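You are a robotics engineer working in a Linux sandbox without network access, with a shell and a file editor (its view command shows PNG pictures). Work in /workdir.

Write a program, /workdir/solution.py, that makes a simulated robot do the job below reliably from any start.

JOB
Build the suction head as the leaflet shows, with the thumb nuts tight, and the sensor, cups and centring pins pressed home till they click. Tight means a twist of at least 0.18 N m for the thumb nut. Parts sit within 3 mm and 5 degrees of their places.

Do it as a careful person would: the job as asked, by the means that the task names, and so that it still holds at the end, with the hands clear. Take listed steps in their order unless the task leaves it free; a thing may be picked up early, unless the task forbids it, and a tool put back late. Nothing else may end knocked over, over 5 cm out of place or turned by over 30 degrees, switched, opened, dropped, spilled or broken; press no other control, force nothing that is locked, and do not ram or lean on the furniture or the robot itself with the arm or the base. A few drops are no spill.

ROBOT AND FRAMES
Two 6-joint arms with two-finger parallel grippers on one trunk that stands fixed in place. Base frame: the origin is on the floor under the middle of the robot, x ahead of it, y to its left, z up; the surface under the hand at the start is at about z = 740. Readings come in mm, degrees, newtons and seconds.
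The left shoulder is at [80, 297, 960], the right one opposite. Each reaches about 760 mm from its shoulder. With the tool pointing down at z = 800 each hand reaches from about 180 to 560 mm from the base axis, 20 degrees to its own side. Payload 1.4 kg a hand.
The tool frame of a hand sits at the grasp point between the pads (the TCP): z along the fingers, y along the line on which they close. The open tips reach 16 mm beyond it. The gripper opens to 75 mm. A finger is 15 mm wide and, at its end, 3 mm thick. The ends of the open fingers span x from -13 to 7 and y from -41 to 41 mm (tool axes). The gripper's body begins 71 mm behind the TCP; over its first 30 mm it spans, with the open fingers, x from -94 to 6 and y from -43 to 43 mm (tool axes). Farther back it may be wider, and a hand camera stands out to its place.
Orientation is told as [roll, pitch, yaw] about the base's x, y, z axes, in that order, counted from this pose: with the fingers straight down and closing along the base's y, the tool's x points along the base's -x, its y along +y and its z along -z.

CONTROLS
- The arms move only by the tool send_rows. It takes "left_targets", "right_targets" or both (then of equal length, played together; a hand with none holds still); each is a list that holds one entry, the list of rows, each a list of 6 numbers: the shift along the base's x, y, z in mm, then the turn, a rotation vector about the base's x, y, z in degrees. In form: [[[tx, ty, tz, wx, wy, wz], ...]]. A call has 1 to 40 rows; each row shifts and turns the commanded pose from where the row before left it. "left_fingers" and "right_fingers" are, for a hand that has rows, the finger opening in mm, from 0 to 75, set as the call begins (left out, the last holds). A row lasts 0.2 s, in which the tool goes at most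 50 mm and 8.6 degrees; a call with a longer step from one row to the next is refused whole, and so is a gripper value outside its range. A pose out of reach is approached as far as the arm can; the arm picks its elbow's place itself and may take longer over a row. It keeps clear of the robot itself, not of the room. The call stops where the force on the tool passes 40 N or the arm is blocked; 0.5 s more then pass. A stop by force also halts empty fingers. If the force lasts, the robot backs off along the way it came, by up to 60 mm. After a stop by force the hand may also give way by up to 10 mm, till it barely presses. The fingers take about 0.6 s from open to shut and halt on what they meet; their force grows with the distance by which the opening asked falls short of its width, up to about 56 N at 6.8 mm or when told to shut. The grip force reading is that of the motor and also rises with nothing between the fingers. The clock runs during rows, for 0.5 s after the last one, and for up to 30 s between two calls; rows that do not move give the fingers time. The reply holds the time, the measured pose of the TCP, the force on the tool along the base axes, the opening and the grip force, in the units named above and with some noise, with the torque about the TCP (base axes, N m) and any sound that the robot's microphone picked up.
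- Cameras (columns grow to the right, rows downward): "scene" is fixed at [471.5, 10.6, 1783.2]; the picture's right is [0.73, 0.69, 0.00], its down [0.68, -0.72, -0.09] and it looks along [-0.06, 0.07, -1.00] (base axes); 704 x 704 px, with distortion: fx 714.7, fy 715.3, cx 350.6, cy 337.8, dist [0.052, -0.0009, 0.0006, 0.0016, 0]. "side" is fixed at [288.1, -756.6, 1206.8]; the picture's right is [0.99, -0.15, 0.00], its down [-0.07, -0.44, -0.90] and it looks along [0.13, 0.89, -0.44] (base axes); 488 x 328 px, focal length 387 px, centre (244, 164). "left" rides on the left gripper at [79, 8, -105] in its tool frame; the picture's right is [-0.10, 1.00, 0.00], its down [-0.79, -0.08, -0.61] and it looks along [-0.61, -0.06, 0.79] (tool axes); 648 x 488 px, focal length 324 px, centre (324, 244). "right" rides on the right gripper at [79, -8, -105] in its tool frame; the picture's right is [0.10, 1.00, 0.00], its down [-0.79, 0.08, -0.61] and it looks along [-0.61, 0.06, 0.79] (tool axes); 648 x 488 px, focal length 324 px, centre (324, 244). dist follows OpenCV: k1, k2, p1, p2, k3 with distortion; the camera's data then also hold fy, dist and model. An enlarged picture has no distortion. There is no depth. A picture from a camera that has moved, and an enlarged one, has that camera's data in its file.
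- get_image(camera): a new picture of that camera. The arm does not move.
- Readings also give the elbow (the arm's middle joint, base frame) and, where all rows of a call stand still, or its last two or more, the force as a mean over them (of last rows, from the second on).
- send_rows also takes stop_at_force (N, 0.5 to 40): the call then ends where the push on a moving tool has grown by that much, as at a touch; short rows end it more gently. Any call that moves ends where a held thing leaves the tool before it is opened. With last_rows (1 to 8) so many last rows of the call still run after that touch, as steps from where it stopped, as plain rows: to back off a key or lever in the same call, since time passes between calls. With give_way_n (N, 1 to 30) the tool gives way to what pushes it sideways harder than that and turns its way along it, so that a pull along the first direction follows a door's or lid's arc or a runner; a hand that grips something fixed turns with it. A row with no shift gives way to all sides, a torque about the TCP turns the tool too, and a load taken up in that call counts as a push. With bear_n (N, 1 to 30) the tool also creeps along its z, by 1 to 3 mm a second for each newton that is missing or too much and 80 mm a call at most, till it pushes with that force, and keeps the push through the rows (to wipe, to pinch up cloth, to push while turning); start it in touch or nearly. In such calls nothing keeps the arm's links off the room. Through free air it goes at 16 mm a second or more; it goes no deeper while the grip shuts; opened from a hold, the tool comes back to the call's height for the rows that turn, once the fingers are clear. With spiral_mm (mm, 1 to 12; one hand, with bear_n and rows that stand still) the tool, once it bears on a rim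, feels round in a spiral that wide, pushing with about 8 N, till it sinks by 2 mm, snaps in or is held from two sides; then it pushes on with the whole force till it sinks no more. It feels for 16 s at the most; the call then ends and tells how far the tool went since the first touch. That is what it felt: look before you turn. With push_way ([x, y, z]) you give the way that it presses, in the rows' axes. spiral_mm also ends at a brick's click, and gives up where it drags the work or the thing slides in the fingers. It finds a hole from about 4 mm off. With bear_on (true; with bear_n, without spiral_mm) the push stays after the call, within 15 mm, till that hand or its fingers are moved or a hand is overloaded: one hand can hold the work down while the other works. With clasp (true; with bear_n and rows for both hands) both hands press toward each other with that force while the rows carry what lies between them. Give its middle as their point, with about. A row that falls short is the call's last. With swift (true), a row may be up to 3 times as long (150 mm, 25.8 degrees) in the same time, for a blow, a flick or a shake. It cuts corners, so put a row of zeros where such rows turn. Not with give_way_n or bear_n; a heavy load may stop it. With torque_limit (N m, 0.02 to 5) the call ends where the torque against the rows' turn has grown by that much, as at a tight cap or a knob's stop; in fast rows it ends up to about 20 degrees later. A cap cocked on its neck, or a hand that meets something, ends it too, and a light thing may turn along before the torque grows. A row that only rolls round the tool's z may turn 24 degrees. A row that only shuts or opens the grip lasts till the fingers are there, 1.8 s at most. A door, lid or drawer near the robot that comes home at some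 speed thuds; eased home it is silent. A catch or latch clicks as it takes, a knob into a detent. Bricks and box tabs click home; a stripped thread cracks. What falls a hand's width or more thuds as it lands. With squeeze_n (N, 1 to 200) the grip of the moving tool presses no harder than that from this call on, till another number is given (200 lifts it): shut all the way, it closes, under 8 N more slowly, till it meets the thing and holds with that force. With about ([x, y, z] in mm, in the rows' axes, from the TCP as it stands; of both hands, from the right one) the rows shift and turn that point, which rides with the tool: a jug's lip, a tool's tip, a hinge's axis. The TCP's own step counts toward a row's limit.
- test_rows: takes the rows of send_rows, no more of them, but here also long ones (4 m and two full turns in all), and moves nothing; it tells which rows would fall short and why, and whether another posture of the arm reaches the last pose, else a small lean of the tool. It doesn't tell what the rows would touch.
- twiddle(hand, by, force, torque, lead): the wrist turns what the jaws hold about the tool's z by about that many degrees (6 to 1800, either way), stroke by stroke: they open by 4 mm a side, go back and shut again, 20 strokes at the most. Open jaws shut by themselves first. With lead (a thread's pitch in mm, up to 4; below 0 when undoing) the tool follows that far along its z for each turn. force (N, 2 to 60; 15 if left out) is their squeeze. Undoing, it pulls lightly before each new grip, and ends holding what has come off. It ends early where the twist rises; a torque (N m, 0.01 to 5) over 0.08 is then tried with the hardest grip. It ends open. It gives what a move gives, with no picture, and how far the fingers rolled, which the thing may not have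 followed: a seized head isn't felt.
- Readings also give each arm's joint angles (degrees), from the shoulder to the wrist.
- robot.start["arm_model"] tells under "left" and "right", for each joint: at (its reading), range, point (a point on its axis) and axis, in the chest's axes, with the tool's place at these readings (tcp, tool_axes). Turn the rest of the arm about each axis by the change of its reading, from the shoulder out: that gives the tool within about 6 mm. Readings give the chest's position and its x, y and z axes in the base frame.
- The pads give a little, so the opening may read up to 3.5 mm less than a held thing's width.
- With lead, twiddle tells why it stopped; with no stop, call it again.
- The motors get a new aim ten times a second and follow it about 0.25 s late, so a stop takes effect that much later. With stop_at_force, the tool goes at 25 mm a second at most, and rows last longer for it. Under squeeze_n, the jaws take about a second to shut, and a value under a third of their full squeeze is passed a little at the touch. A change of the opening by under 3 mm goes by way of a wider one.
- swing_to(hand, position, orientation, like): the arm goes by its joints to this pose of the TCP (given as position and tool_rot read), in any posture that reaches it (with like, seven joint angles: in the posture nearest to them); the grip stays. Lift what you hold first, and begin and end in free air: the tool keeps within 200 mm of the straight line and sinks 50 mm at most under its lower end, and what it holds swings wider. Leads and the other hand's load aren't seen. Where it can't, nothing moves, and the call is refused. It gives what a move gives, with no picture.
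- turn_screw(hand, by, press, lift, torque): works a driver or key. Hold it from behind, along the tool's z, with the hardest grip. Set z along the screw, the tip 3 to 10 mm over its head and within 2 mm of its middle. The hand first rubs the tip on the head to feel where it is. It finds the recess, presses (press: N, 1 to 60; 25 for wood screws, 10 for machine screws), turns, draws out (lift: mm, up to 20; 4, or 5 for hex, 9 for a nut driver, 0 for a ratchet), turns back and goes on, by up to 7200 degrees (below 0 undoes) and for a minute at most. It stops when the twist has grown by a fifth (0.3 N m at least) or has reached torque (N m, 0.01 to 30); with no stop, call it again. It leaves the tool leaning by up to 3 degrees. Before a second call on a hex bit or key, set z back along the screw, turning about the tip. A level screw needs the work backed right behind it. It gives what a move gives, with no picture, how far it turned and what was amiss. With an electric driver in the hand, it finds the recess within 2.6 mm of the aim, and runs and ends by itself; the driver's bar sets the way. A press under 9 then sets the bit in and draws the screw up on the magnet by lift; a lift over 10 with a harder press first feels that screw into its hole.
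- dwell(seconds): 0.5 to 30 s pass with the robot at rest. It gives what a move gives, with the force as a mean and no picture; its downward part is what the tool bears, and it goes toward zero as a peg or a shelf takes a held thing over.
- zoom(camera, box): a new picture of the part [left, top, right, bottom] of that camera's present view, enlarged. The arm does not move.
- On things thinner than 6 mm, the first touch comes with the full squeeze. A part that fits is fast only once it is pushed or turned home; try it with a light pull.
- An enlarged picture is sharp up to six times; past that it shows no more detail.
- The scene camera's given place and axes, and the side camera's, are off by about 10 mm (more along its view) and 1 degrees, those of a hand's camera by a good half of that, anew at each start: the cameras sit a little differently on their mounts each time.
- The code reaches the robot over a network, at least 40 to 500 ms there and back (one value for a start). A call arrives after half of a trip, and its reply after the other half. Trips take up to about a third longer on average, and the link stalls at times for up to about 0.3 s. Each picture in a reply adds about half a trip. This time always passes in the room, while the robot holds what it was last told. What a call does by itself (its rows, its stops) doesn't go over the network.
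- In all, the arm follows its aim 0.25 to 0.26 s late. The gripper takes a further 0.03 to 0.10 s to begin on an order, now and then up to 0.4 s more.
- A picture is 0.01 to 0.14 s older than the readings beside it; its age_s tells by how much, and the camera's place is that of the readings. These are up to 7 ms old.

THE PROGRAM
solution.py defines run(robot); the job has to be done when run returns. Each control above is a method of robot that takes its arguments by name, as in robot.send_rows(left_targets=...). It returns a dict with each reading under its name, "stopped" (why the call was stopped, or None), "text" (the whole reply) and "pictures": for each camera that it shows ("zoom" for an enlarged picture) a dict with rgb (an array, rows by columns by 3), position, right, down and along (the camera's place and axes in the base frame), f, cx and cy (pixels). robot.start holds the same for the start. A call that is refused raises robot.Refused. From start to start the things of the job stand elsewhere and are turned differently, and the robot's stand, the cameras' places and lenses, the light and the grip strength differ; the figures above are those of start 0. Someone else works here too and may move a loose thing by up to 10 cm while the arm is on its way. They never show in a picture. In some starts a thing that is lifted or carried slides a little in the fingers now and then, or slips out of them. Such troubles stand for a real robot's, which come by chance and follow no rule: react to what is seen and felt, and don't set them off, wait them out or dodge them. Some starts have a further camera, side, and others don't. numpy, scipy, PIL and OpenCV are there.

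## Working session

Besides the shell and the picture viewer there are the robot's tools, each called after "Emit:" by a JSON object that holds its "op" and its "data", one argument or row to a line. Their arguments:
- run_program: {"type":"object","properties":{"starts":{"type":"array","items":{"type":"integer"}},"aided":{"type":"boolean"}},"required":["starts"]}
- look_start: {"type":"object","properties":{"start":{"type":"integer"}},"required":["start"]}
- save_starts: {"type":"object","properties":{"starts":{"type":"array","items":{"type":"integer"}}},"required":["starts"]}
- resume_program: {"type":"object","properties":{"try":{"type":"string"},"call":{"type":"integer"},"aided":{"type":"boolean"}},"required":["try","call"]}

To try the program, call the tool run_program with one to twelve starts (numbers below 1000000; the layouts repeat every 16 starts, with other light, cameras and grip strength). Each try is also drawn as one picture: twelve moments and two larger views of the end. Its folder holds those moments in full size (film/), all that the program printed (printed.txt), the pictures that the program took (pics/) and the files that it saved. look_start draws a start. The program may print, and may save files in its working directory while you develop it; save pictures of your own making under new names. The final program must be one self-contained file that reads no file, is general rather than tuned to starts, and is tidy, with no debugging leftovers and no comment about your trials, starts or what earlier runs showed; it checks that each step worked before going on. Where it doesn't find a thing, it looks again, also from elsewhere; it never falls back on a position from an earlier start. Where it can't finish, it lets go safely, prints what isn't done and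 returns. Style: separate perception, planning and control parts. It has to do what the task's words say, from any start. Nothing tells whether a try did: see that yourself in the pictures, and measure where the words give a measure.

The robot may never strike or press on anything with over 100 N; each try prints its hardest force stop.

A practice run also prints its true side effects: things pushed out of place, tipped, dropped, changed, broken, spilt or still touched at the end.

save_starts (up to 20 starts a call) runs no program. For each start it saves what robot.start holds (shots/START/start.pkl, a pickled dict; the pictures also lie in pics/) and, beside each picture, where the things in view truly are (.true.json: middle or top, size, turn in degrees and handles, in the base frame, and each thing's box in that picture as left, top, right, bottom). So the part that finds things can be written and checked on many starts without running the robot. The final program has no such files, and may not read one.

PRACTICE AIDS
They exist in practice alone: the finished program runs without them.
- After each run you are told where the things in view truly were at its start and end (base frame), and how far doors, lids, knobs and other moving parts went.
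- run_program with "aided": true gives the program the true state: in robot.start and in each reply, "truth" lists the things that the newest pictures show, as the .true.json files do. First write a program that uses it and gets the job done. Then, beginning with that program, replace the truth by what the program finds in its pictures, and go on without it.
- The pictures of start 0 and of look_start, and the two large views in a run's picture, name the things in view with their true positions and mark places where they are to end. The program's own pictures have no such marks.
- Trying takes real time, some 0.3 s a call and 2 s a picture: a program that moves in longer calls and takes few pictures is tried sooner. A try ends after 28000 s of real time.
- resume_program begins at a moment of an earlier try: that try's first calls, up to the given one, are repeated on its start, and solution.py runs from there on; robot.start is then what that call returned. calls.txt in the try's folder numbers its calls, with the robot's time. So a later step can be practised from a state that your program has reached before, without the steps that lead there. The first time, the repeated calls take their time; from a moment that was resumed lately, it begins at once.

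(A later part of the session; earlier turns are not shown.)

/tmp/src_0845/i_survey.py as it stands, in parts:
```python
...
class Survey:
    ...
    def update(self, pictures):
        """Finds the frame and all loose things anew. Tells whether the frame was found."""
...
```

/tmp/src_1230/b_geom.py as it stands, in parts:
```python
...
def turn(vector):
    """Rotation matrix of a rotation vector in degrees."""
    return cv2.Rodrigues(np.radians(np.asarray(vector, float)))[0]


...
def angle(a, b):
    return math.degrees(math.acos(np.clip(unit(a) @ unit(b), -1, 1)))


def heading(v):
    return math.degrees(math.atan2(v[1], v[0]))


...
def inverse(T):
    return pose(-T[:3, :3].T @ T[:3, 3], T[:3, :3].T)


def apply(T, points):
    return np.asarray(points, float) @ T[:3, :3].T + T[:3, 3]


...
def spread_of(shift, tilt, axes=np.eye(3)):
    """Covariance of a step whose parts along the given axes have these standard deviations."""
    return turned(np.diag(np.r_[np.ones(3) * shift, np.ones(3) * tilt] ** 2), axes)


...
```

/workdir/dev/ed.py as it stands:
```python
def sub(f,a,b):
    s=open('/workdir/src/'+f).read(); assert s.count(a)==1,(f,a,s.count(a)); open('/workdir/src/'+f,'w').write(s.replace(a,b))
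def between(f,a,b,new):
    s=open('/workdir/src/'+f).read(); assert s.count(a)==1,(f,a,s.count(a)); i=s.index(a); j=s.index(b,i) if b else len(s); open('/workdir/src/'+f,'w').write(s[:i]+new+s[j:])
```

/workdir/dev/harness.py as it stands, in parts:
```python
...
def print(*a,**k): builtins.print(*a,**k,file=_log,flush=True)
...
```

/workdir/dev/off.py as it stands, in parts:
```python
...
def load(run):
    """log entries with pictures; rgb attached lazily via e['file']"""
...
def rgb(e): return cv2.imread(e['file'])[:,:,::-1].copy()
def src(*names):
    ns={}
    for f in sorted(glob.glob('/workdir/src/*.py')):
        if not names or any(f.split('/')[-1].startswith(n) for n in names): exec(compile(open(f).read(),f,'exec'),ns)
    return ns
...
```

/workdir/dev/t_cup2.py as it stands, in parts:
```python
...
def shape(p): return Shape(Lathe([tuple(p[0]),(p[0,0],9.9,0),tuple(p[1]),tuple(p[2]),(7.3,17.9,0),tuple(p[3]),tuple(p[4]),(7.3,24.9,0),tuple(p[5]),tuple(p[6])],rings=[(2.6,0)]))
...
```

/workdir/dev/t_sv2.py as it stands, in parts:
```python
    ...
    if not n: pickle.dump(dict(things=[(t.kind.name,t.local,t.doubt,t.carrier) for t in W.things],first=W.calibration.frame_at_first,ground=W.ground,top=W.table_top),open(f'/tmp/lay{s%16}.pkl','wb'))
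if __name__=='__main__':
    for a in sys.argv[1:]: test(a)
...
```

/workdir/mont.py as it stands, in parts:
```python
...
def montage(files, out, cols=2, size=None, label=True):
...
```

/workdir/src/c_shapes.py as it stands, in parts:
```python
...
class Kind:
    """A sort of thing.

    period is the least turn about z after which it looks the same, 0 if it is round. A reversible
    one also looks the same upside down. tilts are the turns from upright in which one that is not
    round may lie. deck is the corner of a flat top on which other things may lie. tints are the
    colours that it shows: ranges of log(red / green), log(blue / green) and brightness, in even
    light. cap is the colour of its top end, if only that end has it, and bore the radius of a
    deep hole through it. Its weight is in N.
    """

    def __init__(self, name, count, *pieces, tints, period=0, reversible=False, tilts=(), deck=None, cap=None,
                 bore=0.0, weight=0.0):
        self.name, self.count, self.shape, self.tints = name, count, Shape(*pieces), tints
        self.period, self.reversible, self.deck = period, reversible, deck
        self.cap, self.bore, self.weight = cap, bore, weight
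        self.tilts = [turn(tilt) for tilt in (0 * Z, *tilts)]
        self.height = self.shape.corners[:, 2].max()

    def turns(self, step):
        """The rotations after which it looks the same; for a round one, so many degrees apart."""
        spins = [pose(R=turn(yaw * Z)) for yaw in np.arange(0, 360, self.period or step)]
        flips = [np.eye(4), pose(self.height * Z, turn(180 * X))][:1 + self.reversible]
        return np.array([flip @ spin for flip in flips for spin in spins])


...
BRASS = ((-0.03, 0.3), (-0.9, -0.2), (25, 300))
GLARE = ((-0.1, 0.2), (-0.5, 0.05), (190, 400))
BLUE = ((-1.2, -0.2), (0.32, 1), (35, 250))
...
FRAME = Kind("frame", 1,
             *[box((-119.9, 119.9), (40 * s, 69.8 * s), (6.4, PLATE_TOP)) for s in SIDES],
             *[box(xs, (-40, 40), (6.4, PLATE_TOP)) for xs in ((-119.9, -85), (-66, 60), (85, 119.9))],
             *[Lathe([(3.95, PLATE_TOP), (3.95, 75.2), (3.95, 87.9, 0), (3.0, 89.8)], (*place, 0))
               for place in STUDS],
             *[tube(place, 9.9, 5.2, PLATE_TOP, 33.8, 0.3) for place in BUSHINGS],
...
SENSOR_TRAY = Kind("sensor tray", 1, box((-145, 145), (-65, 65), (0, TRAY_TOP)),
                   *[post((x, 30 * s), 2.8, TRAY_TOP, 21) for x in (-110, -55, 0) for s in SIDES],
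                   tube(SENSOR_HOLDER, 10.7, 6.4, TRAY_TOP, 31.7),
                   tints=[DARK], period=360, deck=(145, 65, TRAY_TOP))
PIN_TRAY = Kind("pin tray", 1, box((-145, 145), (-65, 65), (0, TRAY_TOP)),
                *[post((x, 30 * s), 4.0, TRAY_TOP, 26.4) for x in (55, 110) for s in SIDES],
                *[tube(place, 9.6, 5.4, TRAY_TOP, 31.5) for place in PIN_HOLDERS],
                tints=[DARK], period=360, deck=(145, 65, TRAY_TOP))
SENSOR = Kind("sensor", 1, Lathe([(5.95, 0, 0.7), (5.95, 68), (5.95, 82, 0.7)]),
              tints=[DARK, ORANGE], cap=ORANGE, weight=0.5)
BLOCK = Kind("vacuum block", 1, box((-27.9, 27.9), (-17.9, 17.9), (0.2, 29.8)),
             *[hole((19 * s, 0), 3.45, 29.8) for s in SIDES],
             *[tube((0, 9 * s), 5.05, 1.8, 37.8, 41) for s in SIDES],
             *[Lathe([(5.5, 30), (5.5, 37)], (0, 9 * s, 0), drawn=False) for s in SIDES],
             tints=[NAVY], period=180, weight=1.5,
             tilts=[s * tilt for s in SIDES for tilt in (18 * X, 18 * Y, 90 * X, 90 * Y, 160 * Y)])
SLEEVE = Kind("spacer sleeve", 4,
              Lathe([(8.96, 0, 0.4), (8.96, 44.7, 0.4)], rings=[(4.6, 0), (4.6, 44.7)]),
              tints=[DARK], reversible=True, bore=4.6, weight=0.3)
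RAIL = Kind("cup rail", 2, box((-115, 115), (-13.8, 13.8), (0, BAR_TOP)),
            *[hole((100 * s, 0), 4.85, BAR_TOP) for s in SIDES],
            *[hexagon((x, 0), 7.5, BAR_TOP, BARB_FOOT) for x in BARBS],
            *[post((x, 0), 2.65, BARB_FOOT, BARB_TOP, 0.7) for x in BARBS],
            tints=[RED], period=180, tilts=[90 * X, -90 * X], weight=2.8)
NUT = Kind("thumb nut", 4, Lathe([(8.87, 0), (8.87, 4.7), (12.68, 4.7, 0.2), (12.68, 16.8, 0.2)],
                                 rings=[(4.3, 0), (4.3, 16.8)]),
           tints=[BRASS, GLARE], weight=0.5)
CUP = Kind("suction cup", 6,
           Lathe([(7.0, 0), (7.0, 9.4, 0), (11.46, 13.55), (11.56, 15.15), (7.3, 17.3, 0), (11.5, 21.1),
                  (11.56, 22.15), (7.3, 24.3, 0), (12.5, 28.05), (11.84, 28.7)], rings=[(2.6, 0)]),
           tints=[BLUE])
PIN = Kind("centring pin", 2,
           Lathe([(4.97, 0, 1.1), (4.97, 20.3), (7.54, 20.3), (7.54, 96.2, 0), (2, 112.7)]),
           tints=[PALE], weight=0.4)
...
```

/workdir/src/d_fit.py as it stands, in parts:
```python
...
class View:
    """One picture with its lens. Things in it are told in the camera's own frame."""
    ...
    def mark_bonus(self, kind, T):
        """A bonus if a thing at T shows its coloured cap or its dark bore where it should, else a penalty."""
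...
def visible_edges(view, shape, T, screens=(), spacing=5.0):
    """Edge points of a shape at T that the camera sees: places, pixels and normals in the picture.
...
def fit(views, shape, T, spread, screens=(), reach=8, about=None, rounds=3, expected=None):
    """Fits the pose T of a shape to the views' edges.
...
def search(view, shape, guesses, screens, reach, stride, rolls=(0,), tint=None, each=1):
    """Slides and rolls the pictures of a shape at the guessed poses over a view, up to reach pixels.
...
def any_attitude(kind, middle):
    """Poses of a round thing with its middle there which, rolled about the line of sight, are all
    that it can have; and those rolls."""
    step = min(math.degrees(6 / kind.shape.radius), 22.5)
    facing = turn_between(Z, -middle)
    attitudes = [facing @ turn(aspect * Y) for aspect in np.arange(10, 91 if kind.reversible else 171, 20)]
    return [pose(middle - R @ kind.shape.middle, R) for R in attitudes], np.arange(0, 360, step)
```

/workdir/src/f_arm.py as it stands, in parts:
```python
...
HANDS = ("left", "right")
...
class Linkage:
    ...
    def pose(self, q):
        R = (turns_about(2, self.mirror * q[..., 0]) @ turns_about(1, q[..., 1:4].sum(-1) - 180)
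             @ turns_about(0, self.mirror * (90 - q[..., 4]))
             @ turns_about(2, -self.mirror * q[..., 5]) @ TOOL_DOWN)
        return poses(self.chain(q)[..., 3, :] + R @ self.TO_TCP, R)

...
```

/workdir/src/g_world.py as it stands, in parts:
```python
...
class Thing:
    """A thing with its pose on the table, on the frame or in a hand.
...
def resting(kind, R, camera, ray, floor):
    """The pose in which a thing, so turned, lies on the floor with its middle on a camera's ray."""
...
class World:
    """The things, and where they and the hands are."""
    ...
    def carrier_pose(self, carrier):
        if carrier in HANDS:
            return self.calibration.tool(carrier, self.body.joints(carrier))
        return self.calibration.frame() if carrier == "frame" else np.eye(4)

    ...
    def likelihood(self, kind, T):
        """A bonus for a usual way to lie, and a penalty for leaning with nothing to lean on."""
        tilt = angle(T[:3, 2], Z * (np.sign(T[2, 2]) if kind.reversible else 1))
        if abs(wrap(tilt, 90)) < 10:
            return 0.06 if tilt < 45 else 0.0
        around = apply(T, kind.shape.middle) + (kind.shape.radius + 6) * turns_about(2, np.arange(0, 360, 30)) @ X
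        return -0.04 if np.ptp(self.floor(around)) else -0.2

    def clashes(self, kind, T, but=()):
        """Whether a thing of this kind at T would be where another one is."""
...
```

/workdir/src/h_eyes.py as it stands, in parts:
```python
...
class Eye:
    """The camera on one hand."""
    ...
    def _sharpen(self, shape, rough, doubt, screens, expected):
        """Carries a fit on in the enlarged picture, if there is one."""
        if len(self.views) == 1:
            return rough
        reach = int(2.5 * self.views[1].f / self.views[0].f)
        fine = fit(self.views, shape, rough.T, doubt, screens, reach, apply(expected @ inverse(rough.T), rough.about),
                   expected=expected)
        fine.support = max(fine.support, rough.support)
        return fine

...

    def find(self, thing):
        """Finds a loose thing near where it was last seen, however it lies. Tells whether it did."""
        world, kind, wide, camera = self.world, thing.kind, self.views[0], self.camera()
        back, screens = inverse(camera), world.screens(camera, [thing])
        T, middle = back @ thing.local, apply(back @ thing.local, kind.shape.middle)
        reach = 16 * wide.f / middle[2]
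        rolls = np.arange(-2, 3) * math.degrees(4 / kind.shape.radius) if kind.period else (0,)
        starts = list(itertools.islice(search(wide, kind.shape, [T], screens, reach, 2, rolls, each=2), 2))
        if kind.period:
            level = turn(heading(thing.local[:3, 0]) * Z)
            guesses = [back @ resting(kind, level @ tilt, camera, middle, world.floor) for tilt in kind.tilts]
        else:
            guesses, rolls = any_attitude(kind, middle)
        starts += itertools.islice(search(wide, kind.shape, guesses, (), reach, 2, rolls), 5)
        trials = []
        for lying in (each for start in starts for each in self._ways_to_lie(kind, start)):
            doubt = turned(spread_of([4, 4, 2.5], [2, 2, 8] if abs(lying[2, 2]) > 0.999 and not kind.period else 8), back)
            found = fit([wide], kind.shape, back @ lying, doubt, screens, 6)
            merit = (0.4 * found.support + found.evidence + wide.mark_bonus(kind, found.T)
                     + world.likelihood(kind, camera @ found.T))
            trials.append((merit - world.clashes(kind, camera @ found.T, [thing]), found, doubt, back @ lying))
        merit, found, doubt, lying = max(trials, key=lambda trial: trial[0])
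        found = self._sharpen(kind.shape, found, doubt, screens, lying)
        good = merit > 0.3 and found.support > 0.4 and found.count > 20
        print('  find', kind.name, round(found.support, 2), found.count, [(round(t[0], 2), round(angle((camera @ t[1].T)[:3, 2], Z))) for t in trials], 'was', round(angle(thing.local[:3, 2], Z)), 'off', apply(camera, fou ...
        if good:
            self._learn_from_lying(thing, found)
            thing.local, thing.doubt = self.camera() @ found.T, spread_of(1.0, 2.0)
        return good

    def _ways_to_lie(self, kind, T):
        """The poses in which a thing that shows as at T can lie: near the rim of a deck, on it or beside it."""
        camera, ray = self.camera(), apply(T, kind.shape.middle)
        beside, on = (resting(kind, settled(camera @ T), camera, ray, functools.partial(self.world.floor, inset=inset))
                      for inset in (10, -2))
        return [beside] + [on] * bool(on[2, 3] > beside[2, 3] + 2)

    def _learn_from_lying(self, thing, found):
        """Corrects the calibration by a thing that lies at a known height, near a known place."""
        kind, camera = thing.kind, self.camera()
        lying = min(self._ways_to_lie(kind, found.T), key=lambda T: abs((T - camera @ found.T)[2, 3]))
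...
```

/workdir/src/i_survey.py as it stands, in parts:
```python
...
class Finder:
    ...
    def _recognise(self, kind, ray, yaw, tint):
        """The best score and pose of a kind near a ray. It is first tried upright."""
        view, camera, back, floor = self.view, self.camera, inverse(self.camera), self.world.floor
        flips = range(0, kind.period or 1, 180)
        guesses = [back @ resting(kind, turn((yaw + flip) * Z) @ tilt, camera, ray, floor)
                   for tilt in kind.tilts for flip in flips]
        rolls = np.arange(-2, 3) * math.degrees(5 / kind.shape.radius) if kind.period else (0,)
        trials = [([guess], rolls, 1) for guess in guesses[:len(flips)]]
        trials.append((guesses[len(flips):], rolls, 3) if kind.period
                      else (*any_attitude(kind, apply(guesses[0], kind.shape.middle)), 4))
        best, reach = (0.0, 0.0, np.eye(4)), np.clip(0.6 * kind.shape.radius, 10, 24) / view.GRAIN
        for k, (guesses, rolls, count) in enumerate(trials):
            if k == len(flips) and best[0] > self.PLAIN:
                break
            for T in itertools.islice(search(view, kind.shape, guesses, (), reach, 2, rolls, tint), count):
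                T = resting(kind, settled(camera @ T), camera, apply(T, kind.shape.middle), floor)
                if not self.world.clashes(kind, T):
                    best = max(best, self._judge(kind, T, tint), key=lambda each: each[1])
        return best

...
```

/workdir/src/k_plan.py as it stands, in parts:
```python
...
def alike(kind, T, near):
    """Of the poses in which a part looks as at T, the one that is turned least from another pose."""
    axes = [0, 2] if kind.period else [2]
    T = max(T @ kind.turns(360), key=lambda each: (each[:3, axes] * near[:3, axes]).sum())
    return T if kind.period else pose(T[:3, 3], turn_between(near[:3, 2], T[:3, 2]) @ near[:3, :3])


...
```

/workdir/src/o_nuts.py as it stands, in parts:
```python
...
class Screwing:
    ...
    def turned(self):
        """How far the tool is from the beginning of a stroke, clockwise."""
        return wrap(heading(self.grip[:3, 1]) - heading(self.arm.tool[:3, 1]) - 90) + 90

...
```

View /tmp/m1.png

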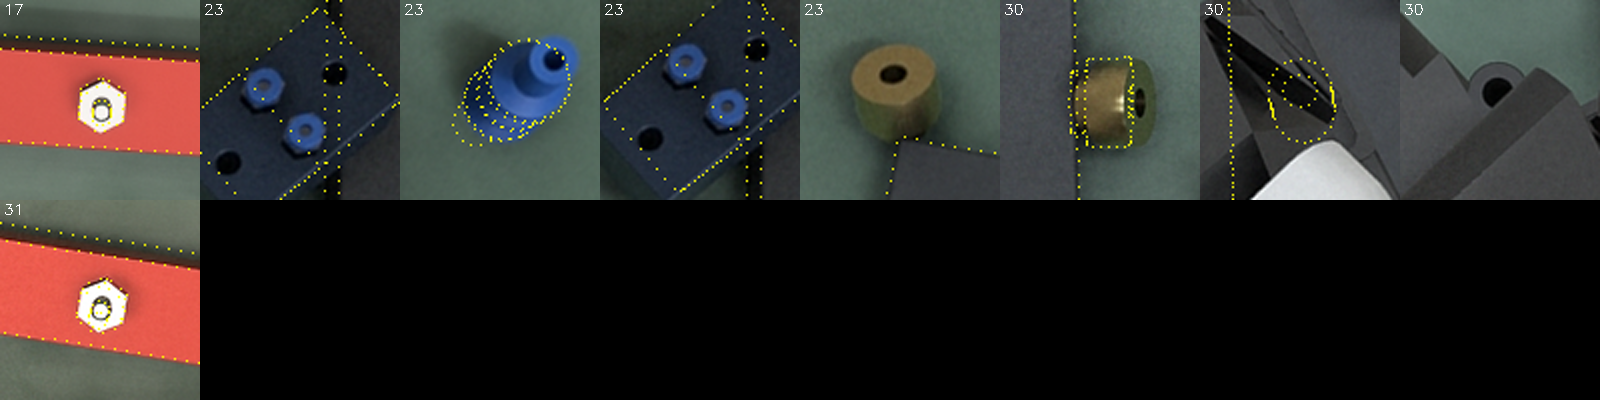

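```bash
cd /workdir/dev && python3 - <<'E'
from ed import *
between('h_eyes.py','    def find(self, thing):','    def _ways_to_lie','''    def find(self, thing):
        """Finds a loose thing near where it was last seen, however it lies. Tells whether it did."""
        world, kind, wide, camera = self.world, thing.kind, self.views[0], self.camera()
        back, screens = inverse(camera), world.screens(camera, [thing])

        def merit(sighting):
            return (0.4 * sighting.support + sighting.evidence + wide.mark_bonus(kind, sighting.T)
                    + world.likelihood(kind, camera @ sighting.T) - world.clashes(kind, camera @ sighting.T, [thing]))

        trials, finalists = [], []
        for start in self._rough_poses(thing, screens):
            for lying in self._ways_to_lie(kind, start):
                standing = abs(lying[2, 2]) > 0.999 and not kind.period
                doubt = turned(spread_of([4, 4, 2.5], [2, 2, 8] if standing else 8), back)
                rough = fit([wide], kind.shape, back @ lying, doubt, screens, 6)
                trials.append((merit(rough), rough, doubt, back @ lying))
        trials.sort(key=lambda trial: -trial[0])
        for worth, rough, doubt, lying in trials:
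            if worth > trials[0][0] - 0.3 and len(finalists) < 3 and all(
                    angle(rough.T[:3, 2], other.T[:3, 2]) > 15 or np.linalg.norm(rough.about - other.about) > 6
                    for _, other in finalists):
                fine = self._sharpen(kind.shape, rough, doubt, screens, lying)
                finalists.append(((worth + merit(fine)) / 2, fine))
        worth, found = max(finalists, key=lambda each: each[0], default=(0, None))
        if worth < 0.3 or found.support < 0.4 or found.count < 20:
            print('  not found', kind.name, [(round(w, 2), round(f.support, 2)) for w, f in finalists])  # DEV
            return False
        print('  find', kind.name, round(found.support, 2), found.count, [(round(t[0], 2), round(angle((camera @ t[1].T)[:3, 2], Z))) for t in finalists], 'was', round(angle(thing.local[:3, 2], Z)), 'off', apply(camera, found.about) - apply(thing.local, kind.shape.middle))  # DEV
        self.last = worth, found.support, [round(t[0], 2) for t in finalists]  # DEV
        self._learn_from_lying(thing, found)
        thing.local, thing.doubt = self.camera() @ found.T, spread_of(1.0, 2.0)
        return True

    def _rough_poses(self, thing, screens):
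        """Poses near the last known one that match the picture: as it was, standing, and lying in any way."""
        kind, wide, camera = thing.kind, self.views[0], self.camera()
        back, level = inverse(camera), turn(heading(thing.local[:3, 0]) * Z)
        middle = apply(back @ thing.local, kind.shape.middle)
        stable = [back @ resting(kind, level @ tilt, camera, middle, self.world.floor) for tilt in kind.tilts]
        rolls = np.arange(-2, 3) * math.degrees(4 / kind.shape.radius) if kind.period else (0,)
        groups = [([back @ thing.local], rolls, 2)]
        groups += [(stable, rolls, 5)] if kind.period else [*[([T], rolls, 2) for T in stable], (*any_attitude(kind, middle), 4)]
        for guesses, rolls, count in groups:
            yield from itertools.islice(search(wide, kind.shape, guesses, screens * (count == 2), 20 * wide.f / middle[2], 2,
                                               rolls, each=1 + (count == 2)), count)

''')
sub('h_eyes.py','''        fine.support = max(fine.support, rough.support)
''','''        fine.support = max(fine.support, (fine.support + rough.support) / 2)
''')
sub('c_shapes.py','tints=[BRASS, GLARE], weight=0.5)','tints=[BRASS, GLARE], tilts=[180 * X], weight=0.5)')
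sub('c_shapes.py','           tints=[BLUE])','           tints=[BLUE], tilts=[180 * X])')
sub('c_shapes.py','tilts are the turns from upright in which one that is not\n    round may lie.','tilts are the turns from upright in which it may rest;\n    a round one may also lie in any other way.')
between('i_survey.py','''        trials = [([guess], rolls, 1) for guess in guesses[:len(flips)]]''','        best, reach =','''        if kind.period:
            trials = [([guess], rolls, 1) for guess in guesses[:len(flips)]] + [(guesses[len(flips):], rolls, 3)]
        else:
            trials = [([guess], rolls, 1) for guess in guesses]
            trials.append((*any_attitude(kind, apply(guesses[0], kind.shape.middle)), 4))
''')
E
cat > t_find.py <<'E'
from off import *
import time,os
np.set_printoptions(suppress=True,linewidth=200,precision=1)
G=src(); G['print']=lambda *a,**k:None; globals().update({k:v for k,v in G.items() if k[0]!='_' and k not in('load','print')})
KINDS={k.name:k for k in (FRAME,SENSOR_TRAY,PIN_TRAY,SENSOR,BLOCK,SLEEVE,RAIL,NUT,CUP,PIN)}
def cases(run):
    L,P=load(run); return [(run,[P[i-1],e] if e['name']=='zoom' else [e],e['note']) for i,e in enumerate(P) if e.get('note',{}).get('tag')=='find']
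class B:
    def __init__(s,n): s.n=n
    def opening(s,h): return s.n['hands'][HANDS.index(h)][1]
def setup(es,n):
    W=World(B(n)); W.calibration.frame_at_first=F=n['things'][0][1]
    W.carrier_pose=lambda c: n['hands'][HANDS.index(c)][0] if c in HANDS else F if c=='frame' else np.eye(4)
    W.things+=[Thing(KINDS[k],inverse(W.carrier_pose(c))@T,np.eye(6),c) for k,T,c in n['things'][1:]]
    eye=Eye(W,n['hand']); eye.camera=lambda x=None:n['camera']; eye.views=[View(dict(e['pic'],rgb=rgb(e))) for e in es]; eye._learn_from_lying=lambda *a:None
    return W,eye
if __name__=='__main__':
  rng=np.random.default_rng(0); crops=[]; stat={}
  for run,es,n in [c for r in sys.argv[2:] for c in cases(r)[:(8 if r=='020_start86' else 99)]]:
    W,eye=setup(es,n); th=W.things[n['which']]; T0=th.local; k=th.kind; mid=apply(T0,k.shape.middle); R=turn(heading(T0[:3,0])*Z)
    th.local=pose(mid+rng.normal(size=3)*(4,4,0)-R@k.shape.middle,R); t=time.process_time(); ok=eye.find(th); t=time.process_time()-t
    d=np.linalg.norm(apply(th.local,k.shape.middle)-mid); a=angle(alike(k,th.local,T0)[:3,2],T0[:3,2])
    if ok: stat.setdefault(k.name,[]).append((*eye.last[:2],t,eye.last[0]-max(sorted(eye.last[2])[:-1],default=0)))
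    if not ok or d>2.5 or a>6:
        print(run[-2:],es[-1]['n'],k.name,ok,round(d,1),round(a),'tilt',round(angle(th.local[:3,2],Z)),ok and np.round(eye.last[:2],2).tolist(),ok and np.array(eye.last[2]).tolist())
        v=eye.views[-1]; im=v.rgb[:,:,::-1].copy()
        for u in visible_edges(v,k.shape,inverse(n['camera'])@th.local,(),7)[1].round().astype(int): im[u[1]:u[1]+2,u[0]:u[0]+2]=(0,255,255)
        im=cv2.resize(im,(390,294)); cv2.putText(im,'%s %d %s'%(run[-2:],es[-1]['n'],ok),(3,14),0,.5,(255,255,255)); crops.append(im)
  for k,v in stat.items(): v=np.array(v); print(k,len(v),'merit',np.percentile(v[:,0],[0,50]).round(2).tolist(),'support',np.percentile(v[:,1],[0,50]).round(2).tolist(),'margin %.2f'%v[:,3].min(),'cpu %.1f'%v[:,2].mean())
  if crops: montage(crops,sys.argv[1],4)
E
python3 t_find.py /tmp/m1.png 020_start{80,81,82,83,84} > /tmp/a.txt 2>&1 & python3 t_find.py /tmp/m2.png 020_start{85,86,87,88,89} > /tmp/b.txt 2>&1; wait; cat /tmp/a.txt /tmp/b.txt; python3 -c "
import cv2,numpy as np
a,b=cv2.imread('/tmp/m1.png'),cv2.imread('/tmp/m2.png'); w=max(a.shape[1],b.shape[1]); cv2.imwrite('/tmp/m.png',np.vstack([np.pad(x,((0,0),(0,w-x.shape[1]),(0,0))) for x in (a,b)]))"
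```

```text
80 286 thumb nut False 3.6 0 tilt 0 False False
81 55 sensor True 29.4 20 tilt 21 [0.66, 0.59] [0.66, 0.64, 0.45]
81 159 spacer sleeve True 21.6 1 tilt 2 [0.96, 0.85] [0.96]
81 176 spacer sleeve True 14.7 1 tilt 1 [0.9, 0.89] [0.9, 0.6]
81 774 suction cup True 3.6 2 tilt 89 [0.84, 0.74] [0.84]
81 823 suction cup True 4.0 0 tilt 0 [1.21, 0.8] [1.21]
81 873 suction cup True 2.8 1 tilt 0 [0.99, 0.74] [0.99]
81 913 suction cup True 4.0 1 tilt 0 [1.09, 0.81] [1.09]
81 960 suction cup True 2.7 1 tilt 4 [1.0, 0.76] [1.0]
83 1129 suction cup True 3.9 1 tilt 0 [1.02, 0.76] [1.02]
83 1161 suction cup True 3.4 1 tilt 0 [0.97, 0.73] [0.97]
83 1245 suction cup True 5.0 1 tilt 1 [0.88, 0.71] [0.88, 0.35]
84 86 spacer sleeve False 4.4 85 tilt 0 False False
84 296 cup rail True 4.4 2 tilt 2 [0.6, 0.69] [0.6]
84 816 suction cup True 2.9 1 tilt 1 [0.75, 0.75] [0.75, 0.45]
vacuum block 7 merit [0.53, 0.82] support [0.75, 0.82] margin 0.34 cpu 0.8
sensor 6 merit [0.66, 1.01] support [0.59, 0.84] margin 0.02 cpu 0.8
spacer sleeve 21 merit [0.59, 0.97] support [0.77, 0.88] margin 0.01 cpu 0.6
cup rail 10 merit [0.6, 0.75] support [0.69, 0.8] margin 0.60 cpu 0.6
thumb nut 13 merit [0.78, 1.06] support [0.73, 0.81] margin 0.39 cpu 0.6
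suction cup 13 merit [0.75, 0.97] support [0.69, 0.75] margin 0.30 cpu 0.8
centring pin 4 merit [0.56, 0.63] support [0.81, 0.86] margin 0.56 cpu 0.8
85 203 spacer sleeve True 4.2 0 tilt 1 [0.86, 0.79] [0.86]
85 983 suction cup True 4.3 1 tilt 0 [0.95, 0.74] [0.95]
86 122 spacer sleeve False 4.7 4 tilt 0 False False
86 135 spacer sleeve False 5.9 0 tilt 0 False False
86 148 spacer sleeve False 8.0 2 tilt 0 False False
86 161 spacer sleeve False 2.9 3 tilt 0 False False
86 174 spacer sleeve False 5.7 3 tilt 0 False False
87 205 cup rail False 5.9 4 tilt 0 False False
87 813 suction cup True 2.6 1 tilt 0 [1.14, 0.77] [1.14]
87 918 suction cup True 4.5 2 tilt 0 [1.04, 0.79] [1.04]
87 953 suction cup True 2.9 1 tilt 0 [0.79, 0.7] [0.79, 0.49]
87 1206 suction cup True 3.3 1 tilt 0 [1.02, 0.76] [1.02]
88 709 suction cup True 3.8 1 tilt 0 [1.02, 0.74] [1.02]
88 743 suction cup True 4.3 1 tilt 0 [1.09, 0.77] [1.09]
88 941 suction cup True 4.8 176 tilt 180 [0.93, 0.73] [0.93]
89 719 suction cup True 4.9 2 tilt 1 [1.03, 0.82] [1.03, 0.32]
89 758 suction cup True 2.7 0 tilt 0 [1.13, 0.82] [1.13]
89 815 suction cup True 3.3 1 tilt 0 [1.23, 0.81] [1.23]
89 854 suction cup True 3.6 2 tilt 0 [1.24, 0.81] [1.24]
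89 903 suction cup True 4.9 1 tilt 0 [1.0, 0.79] [1.0]
89 938 suction cup True 4.8 2 tilt 0 [1.04, 0.81] [1.04]
vacuum block 5 merit [0.62, 0.97] support [0.73, 0.85] margin 0.25 cpu 0.7
sensor 5 merit [0.93, 1.03] support [0.74, 0.83] margin 0.09 cpu 0.8
spacer sleeve 18 merit [0.65, 1.0] support [0.78, 0.88] margin 0.00 cpu 0.6
cup rail 8 merit [0.62, 0.68] support [0.77, 0.8] margin 0.25 cpu 0.7
thumb nut 17 merit [0.51, 1.05] support [0.68, 0.81] margin 0.08 cpu 0.8
suction cup 24 merit [0.78, 1.04] support [0.66, 0.78] margin 0.30 cpu 0.8
centring pin 6 merit [0.5, 0.63] support [0.75, 0.84] margin 0.23 cpu 0.9
```

View /tmp/m.png

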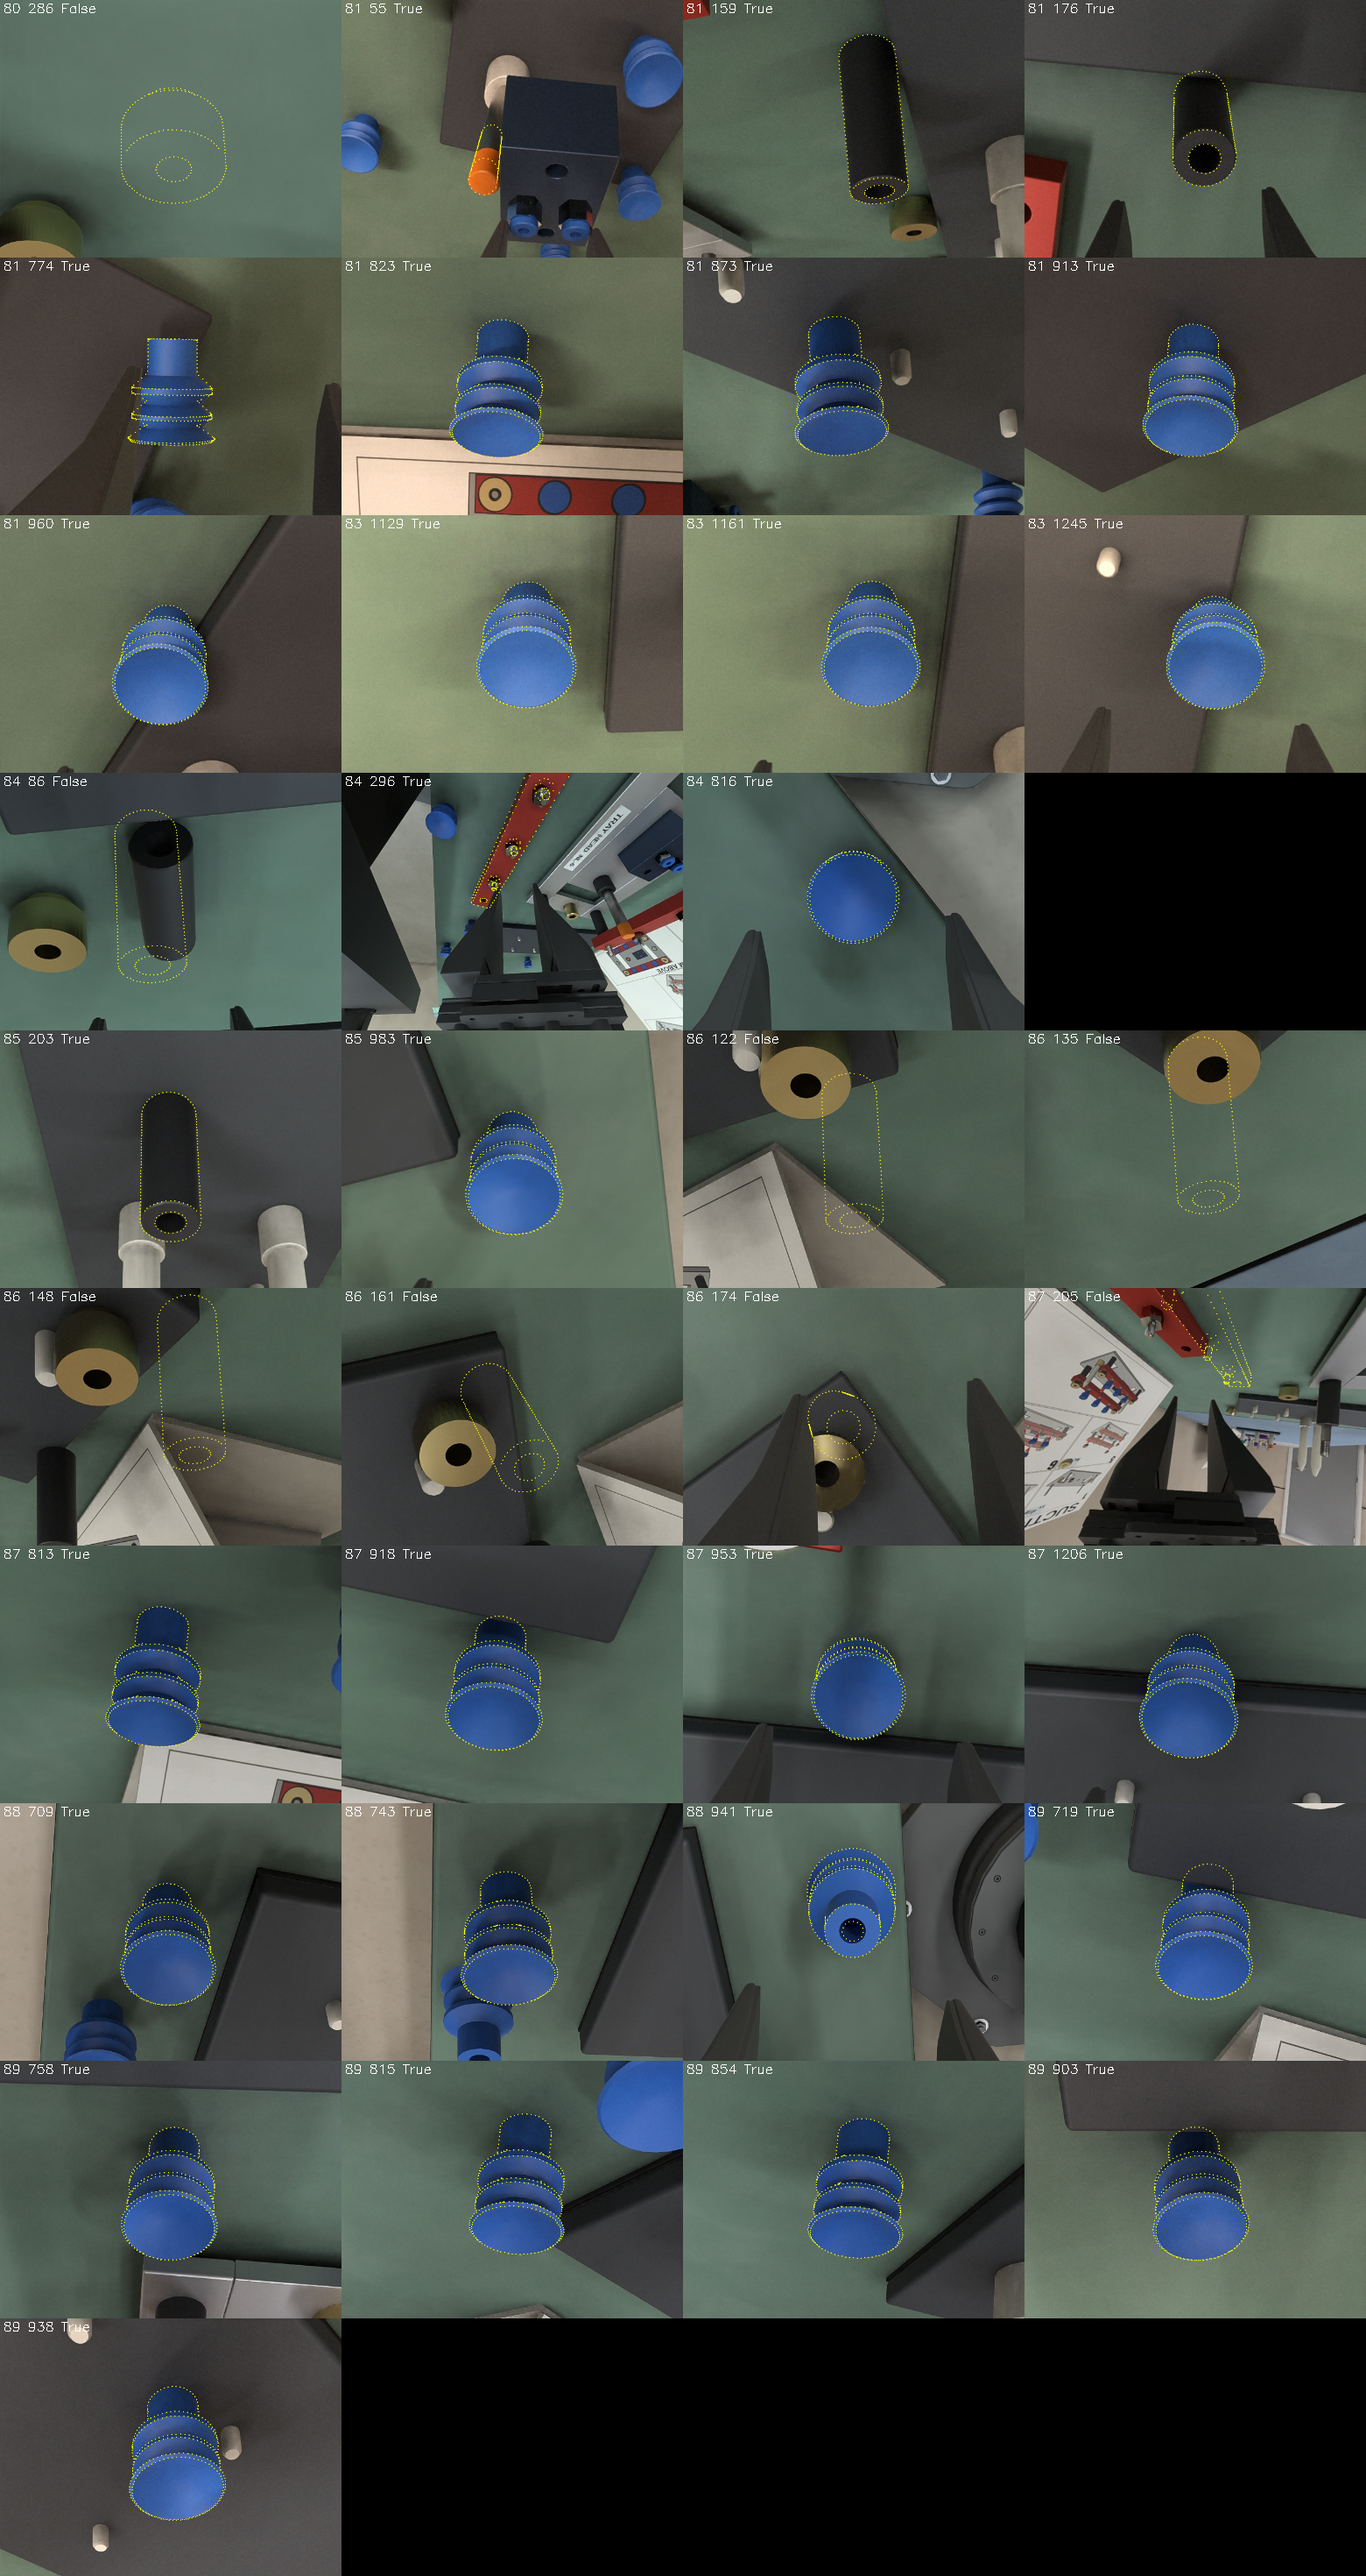

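```bash
cd /workdir && ls && wc -l src/* && cat b.sh
```

```text
b.sh
dev
lg.sh
mont.py
pics
runs
shots
solution.py
src
start0
v
    16 src/a_head.py
   298 src/b_geom.py
   143 src/c_shapes.py
   245 src/d_fit.py
   180 src/f_arm.py
   184 src/g_world.py
   198 src/h_eyes.py
   242 src/i_survey.py
   282 src/k_plan.py
   192 src/l_route.py
   230 src/m_control.py
   197 src/n_skills.py
   121 src/o_nuts.py
   357 src/p_job.py
  2885 total
#!/bin/bash
# b.sh [dev files...] : builds solution.py
cd /workdir; for f in src/*.py; do cat $f; echo; done | cat -s > /tmp/s.py
python3 - "$@" <<'P'
import sys,re
s=''.join(open(f).read().rstrip('\n')+'\n\n\n' for f in sorted(__import__('glob').glob('/workdir/src/*.py'))).rstrip('\n')+'\n'
for f in sys.argv[1:]: s+=open('/workdir/dev/'+f+'.py').read()
compile(s,'solution.py','exec'); open('/workdir/solution.py','w').write(s)
P
```

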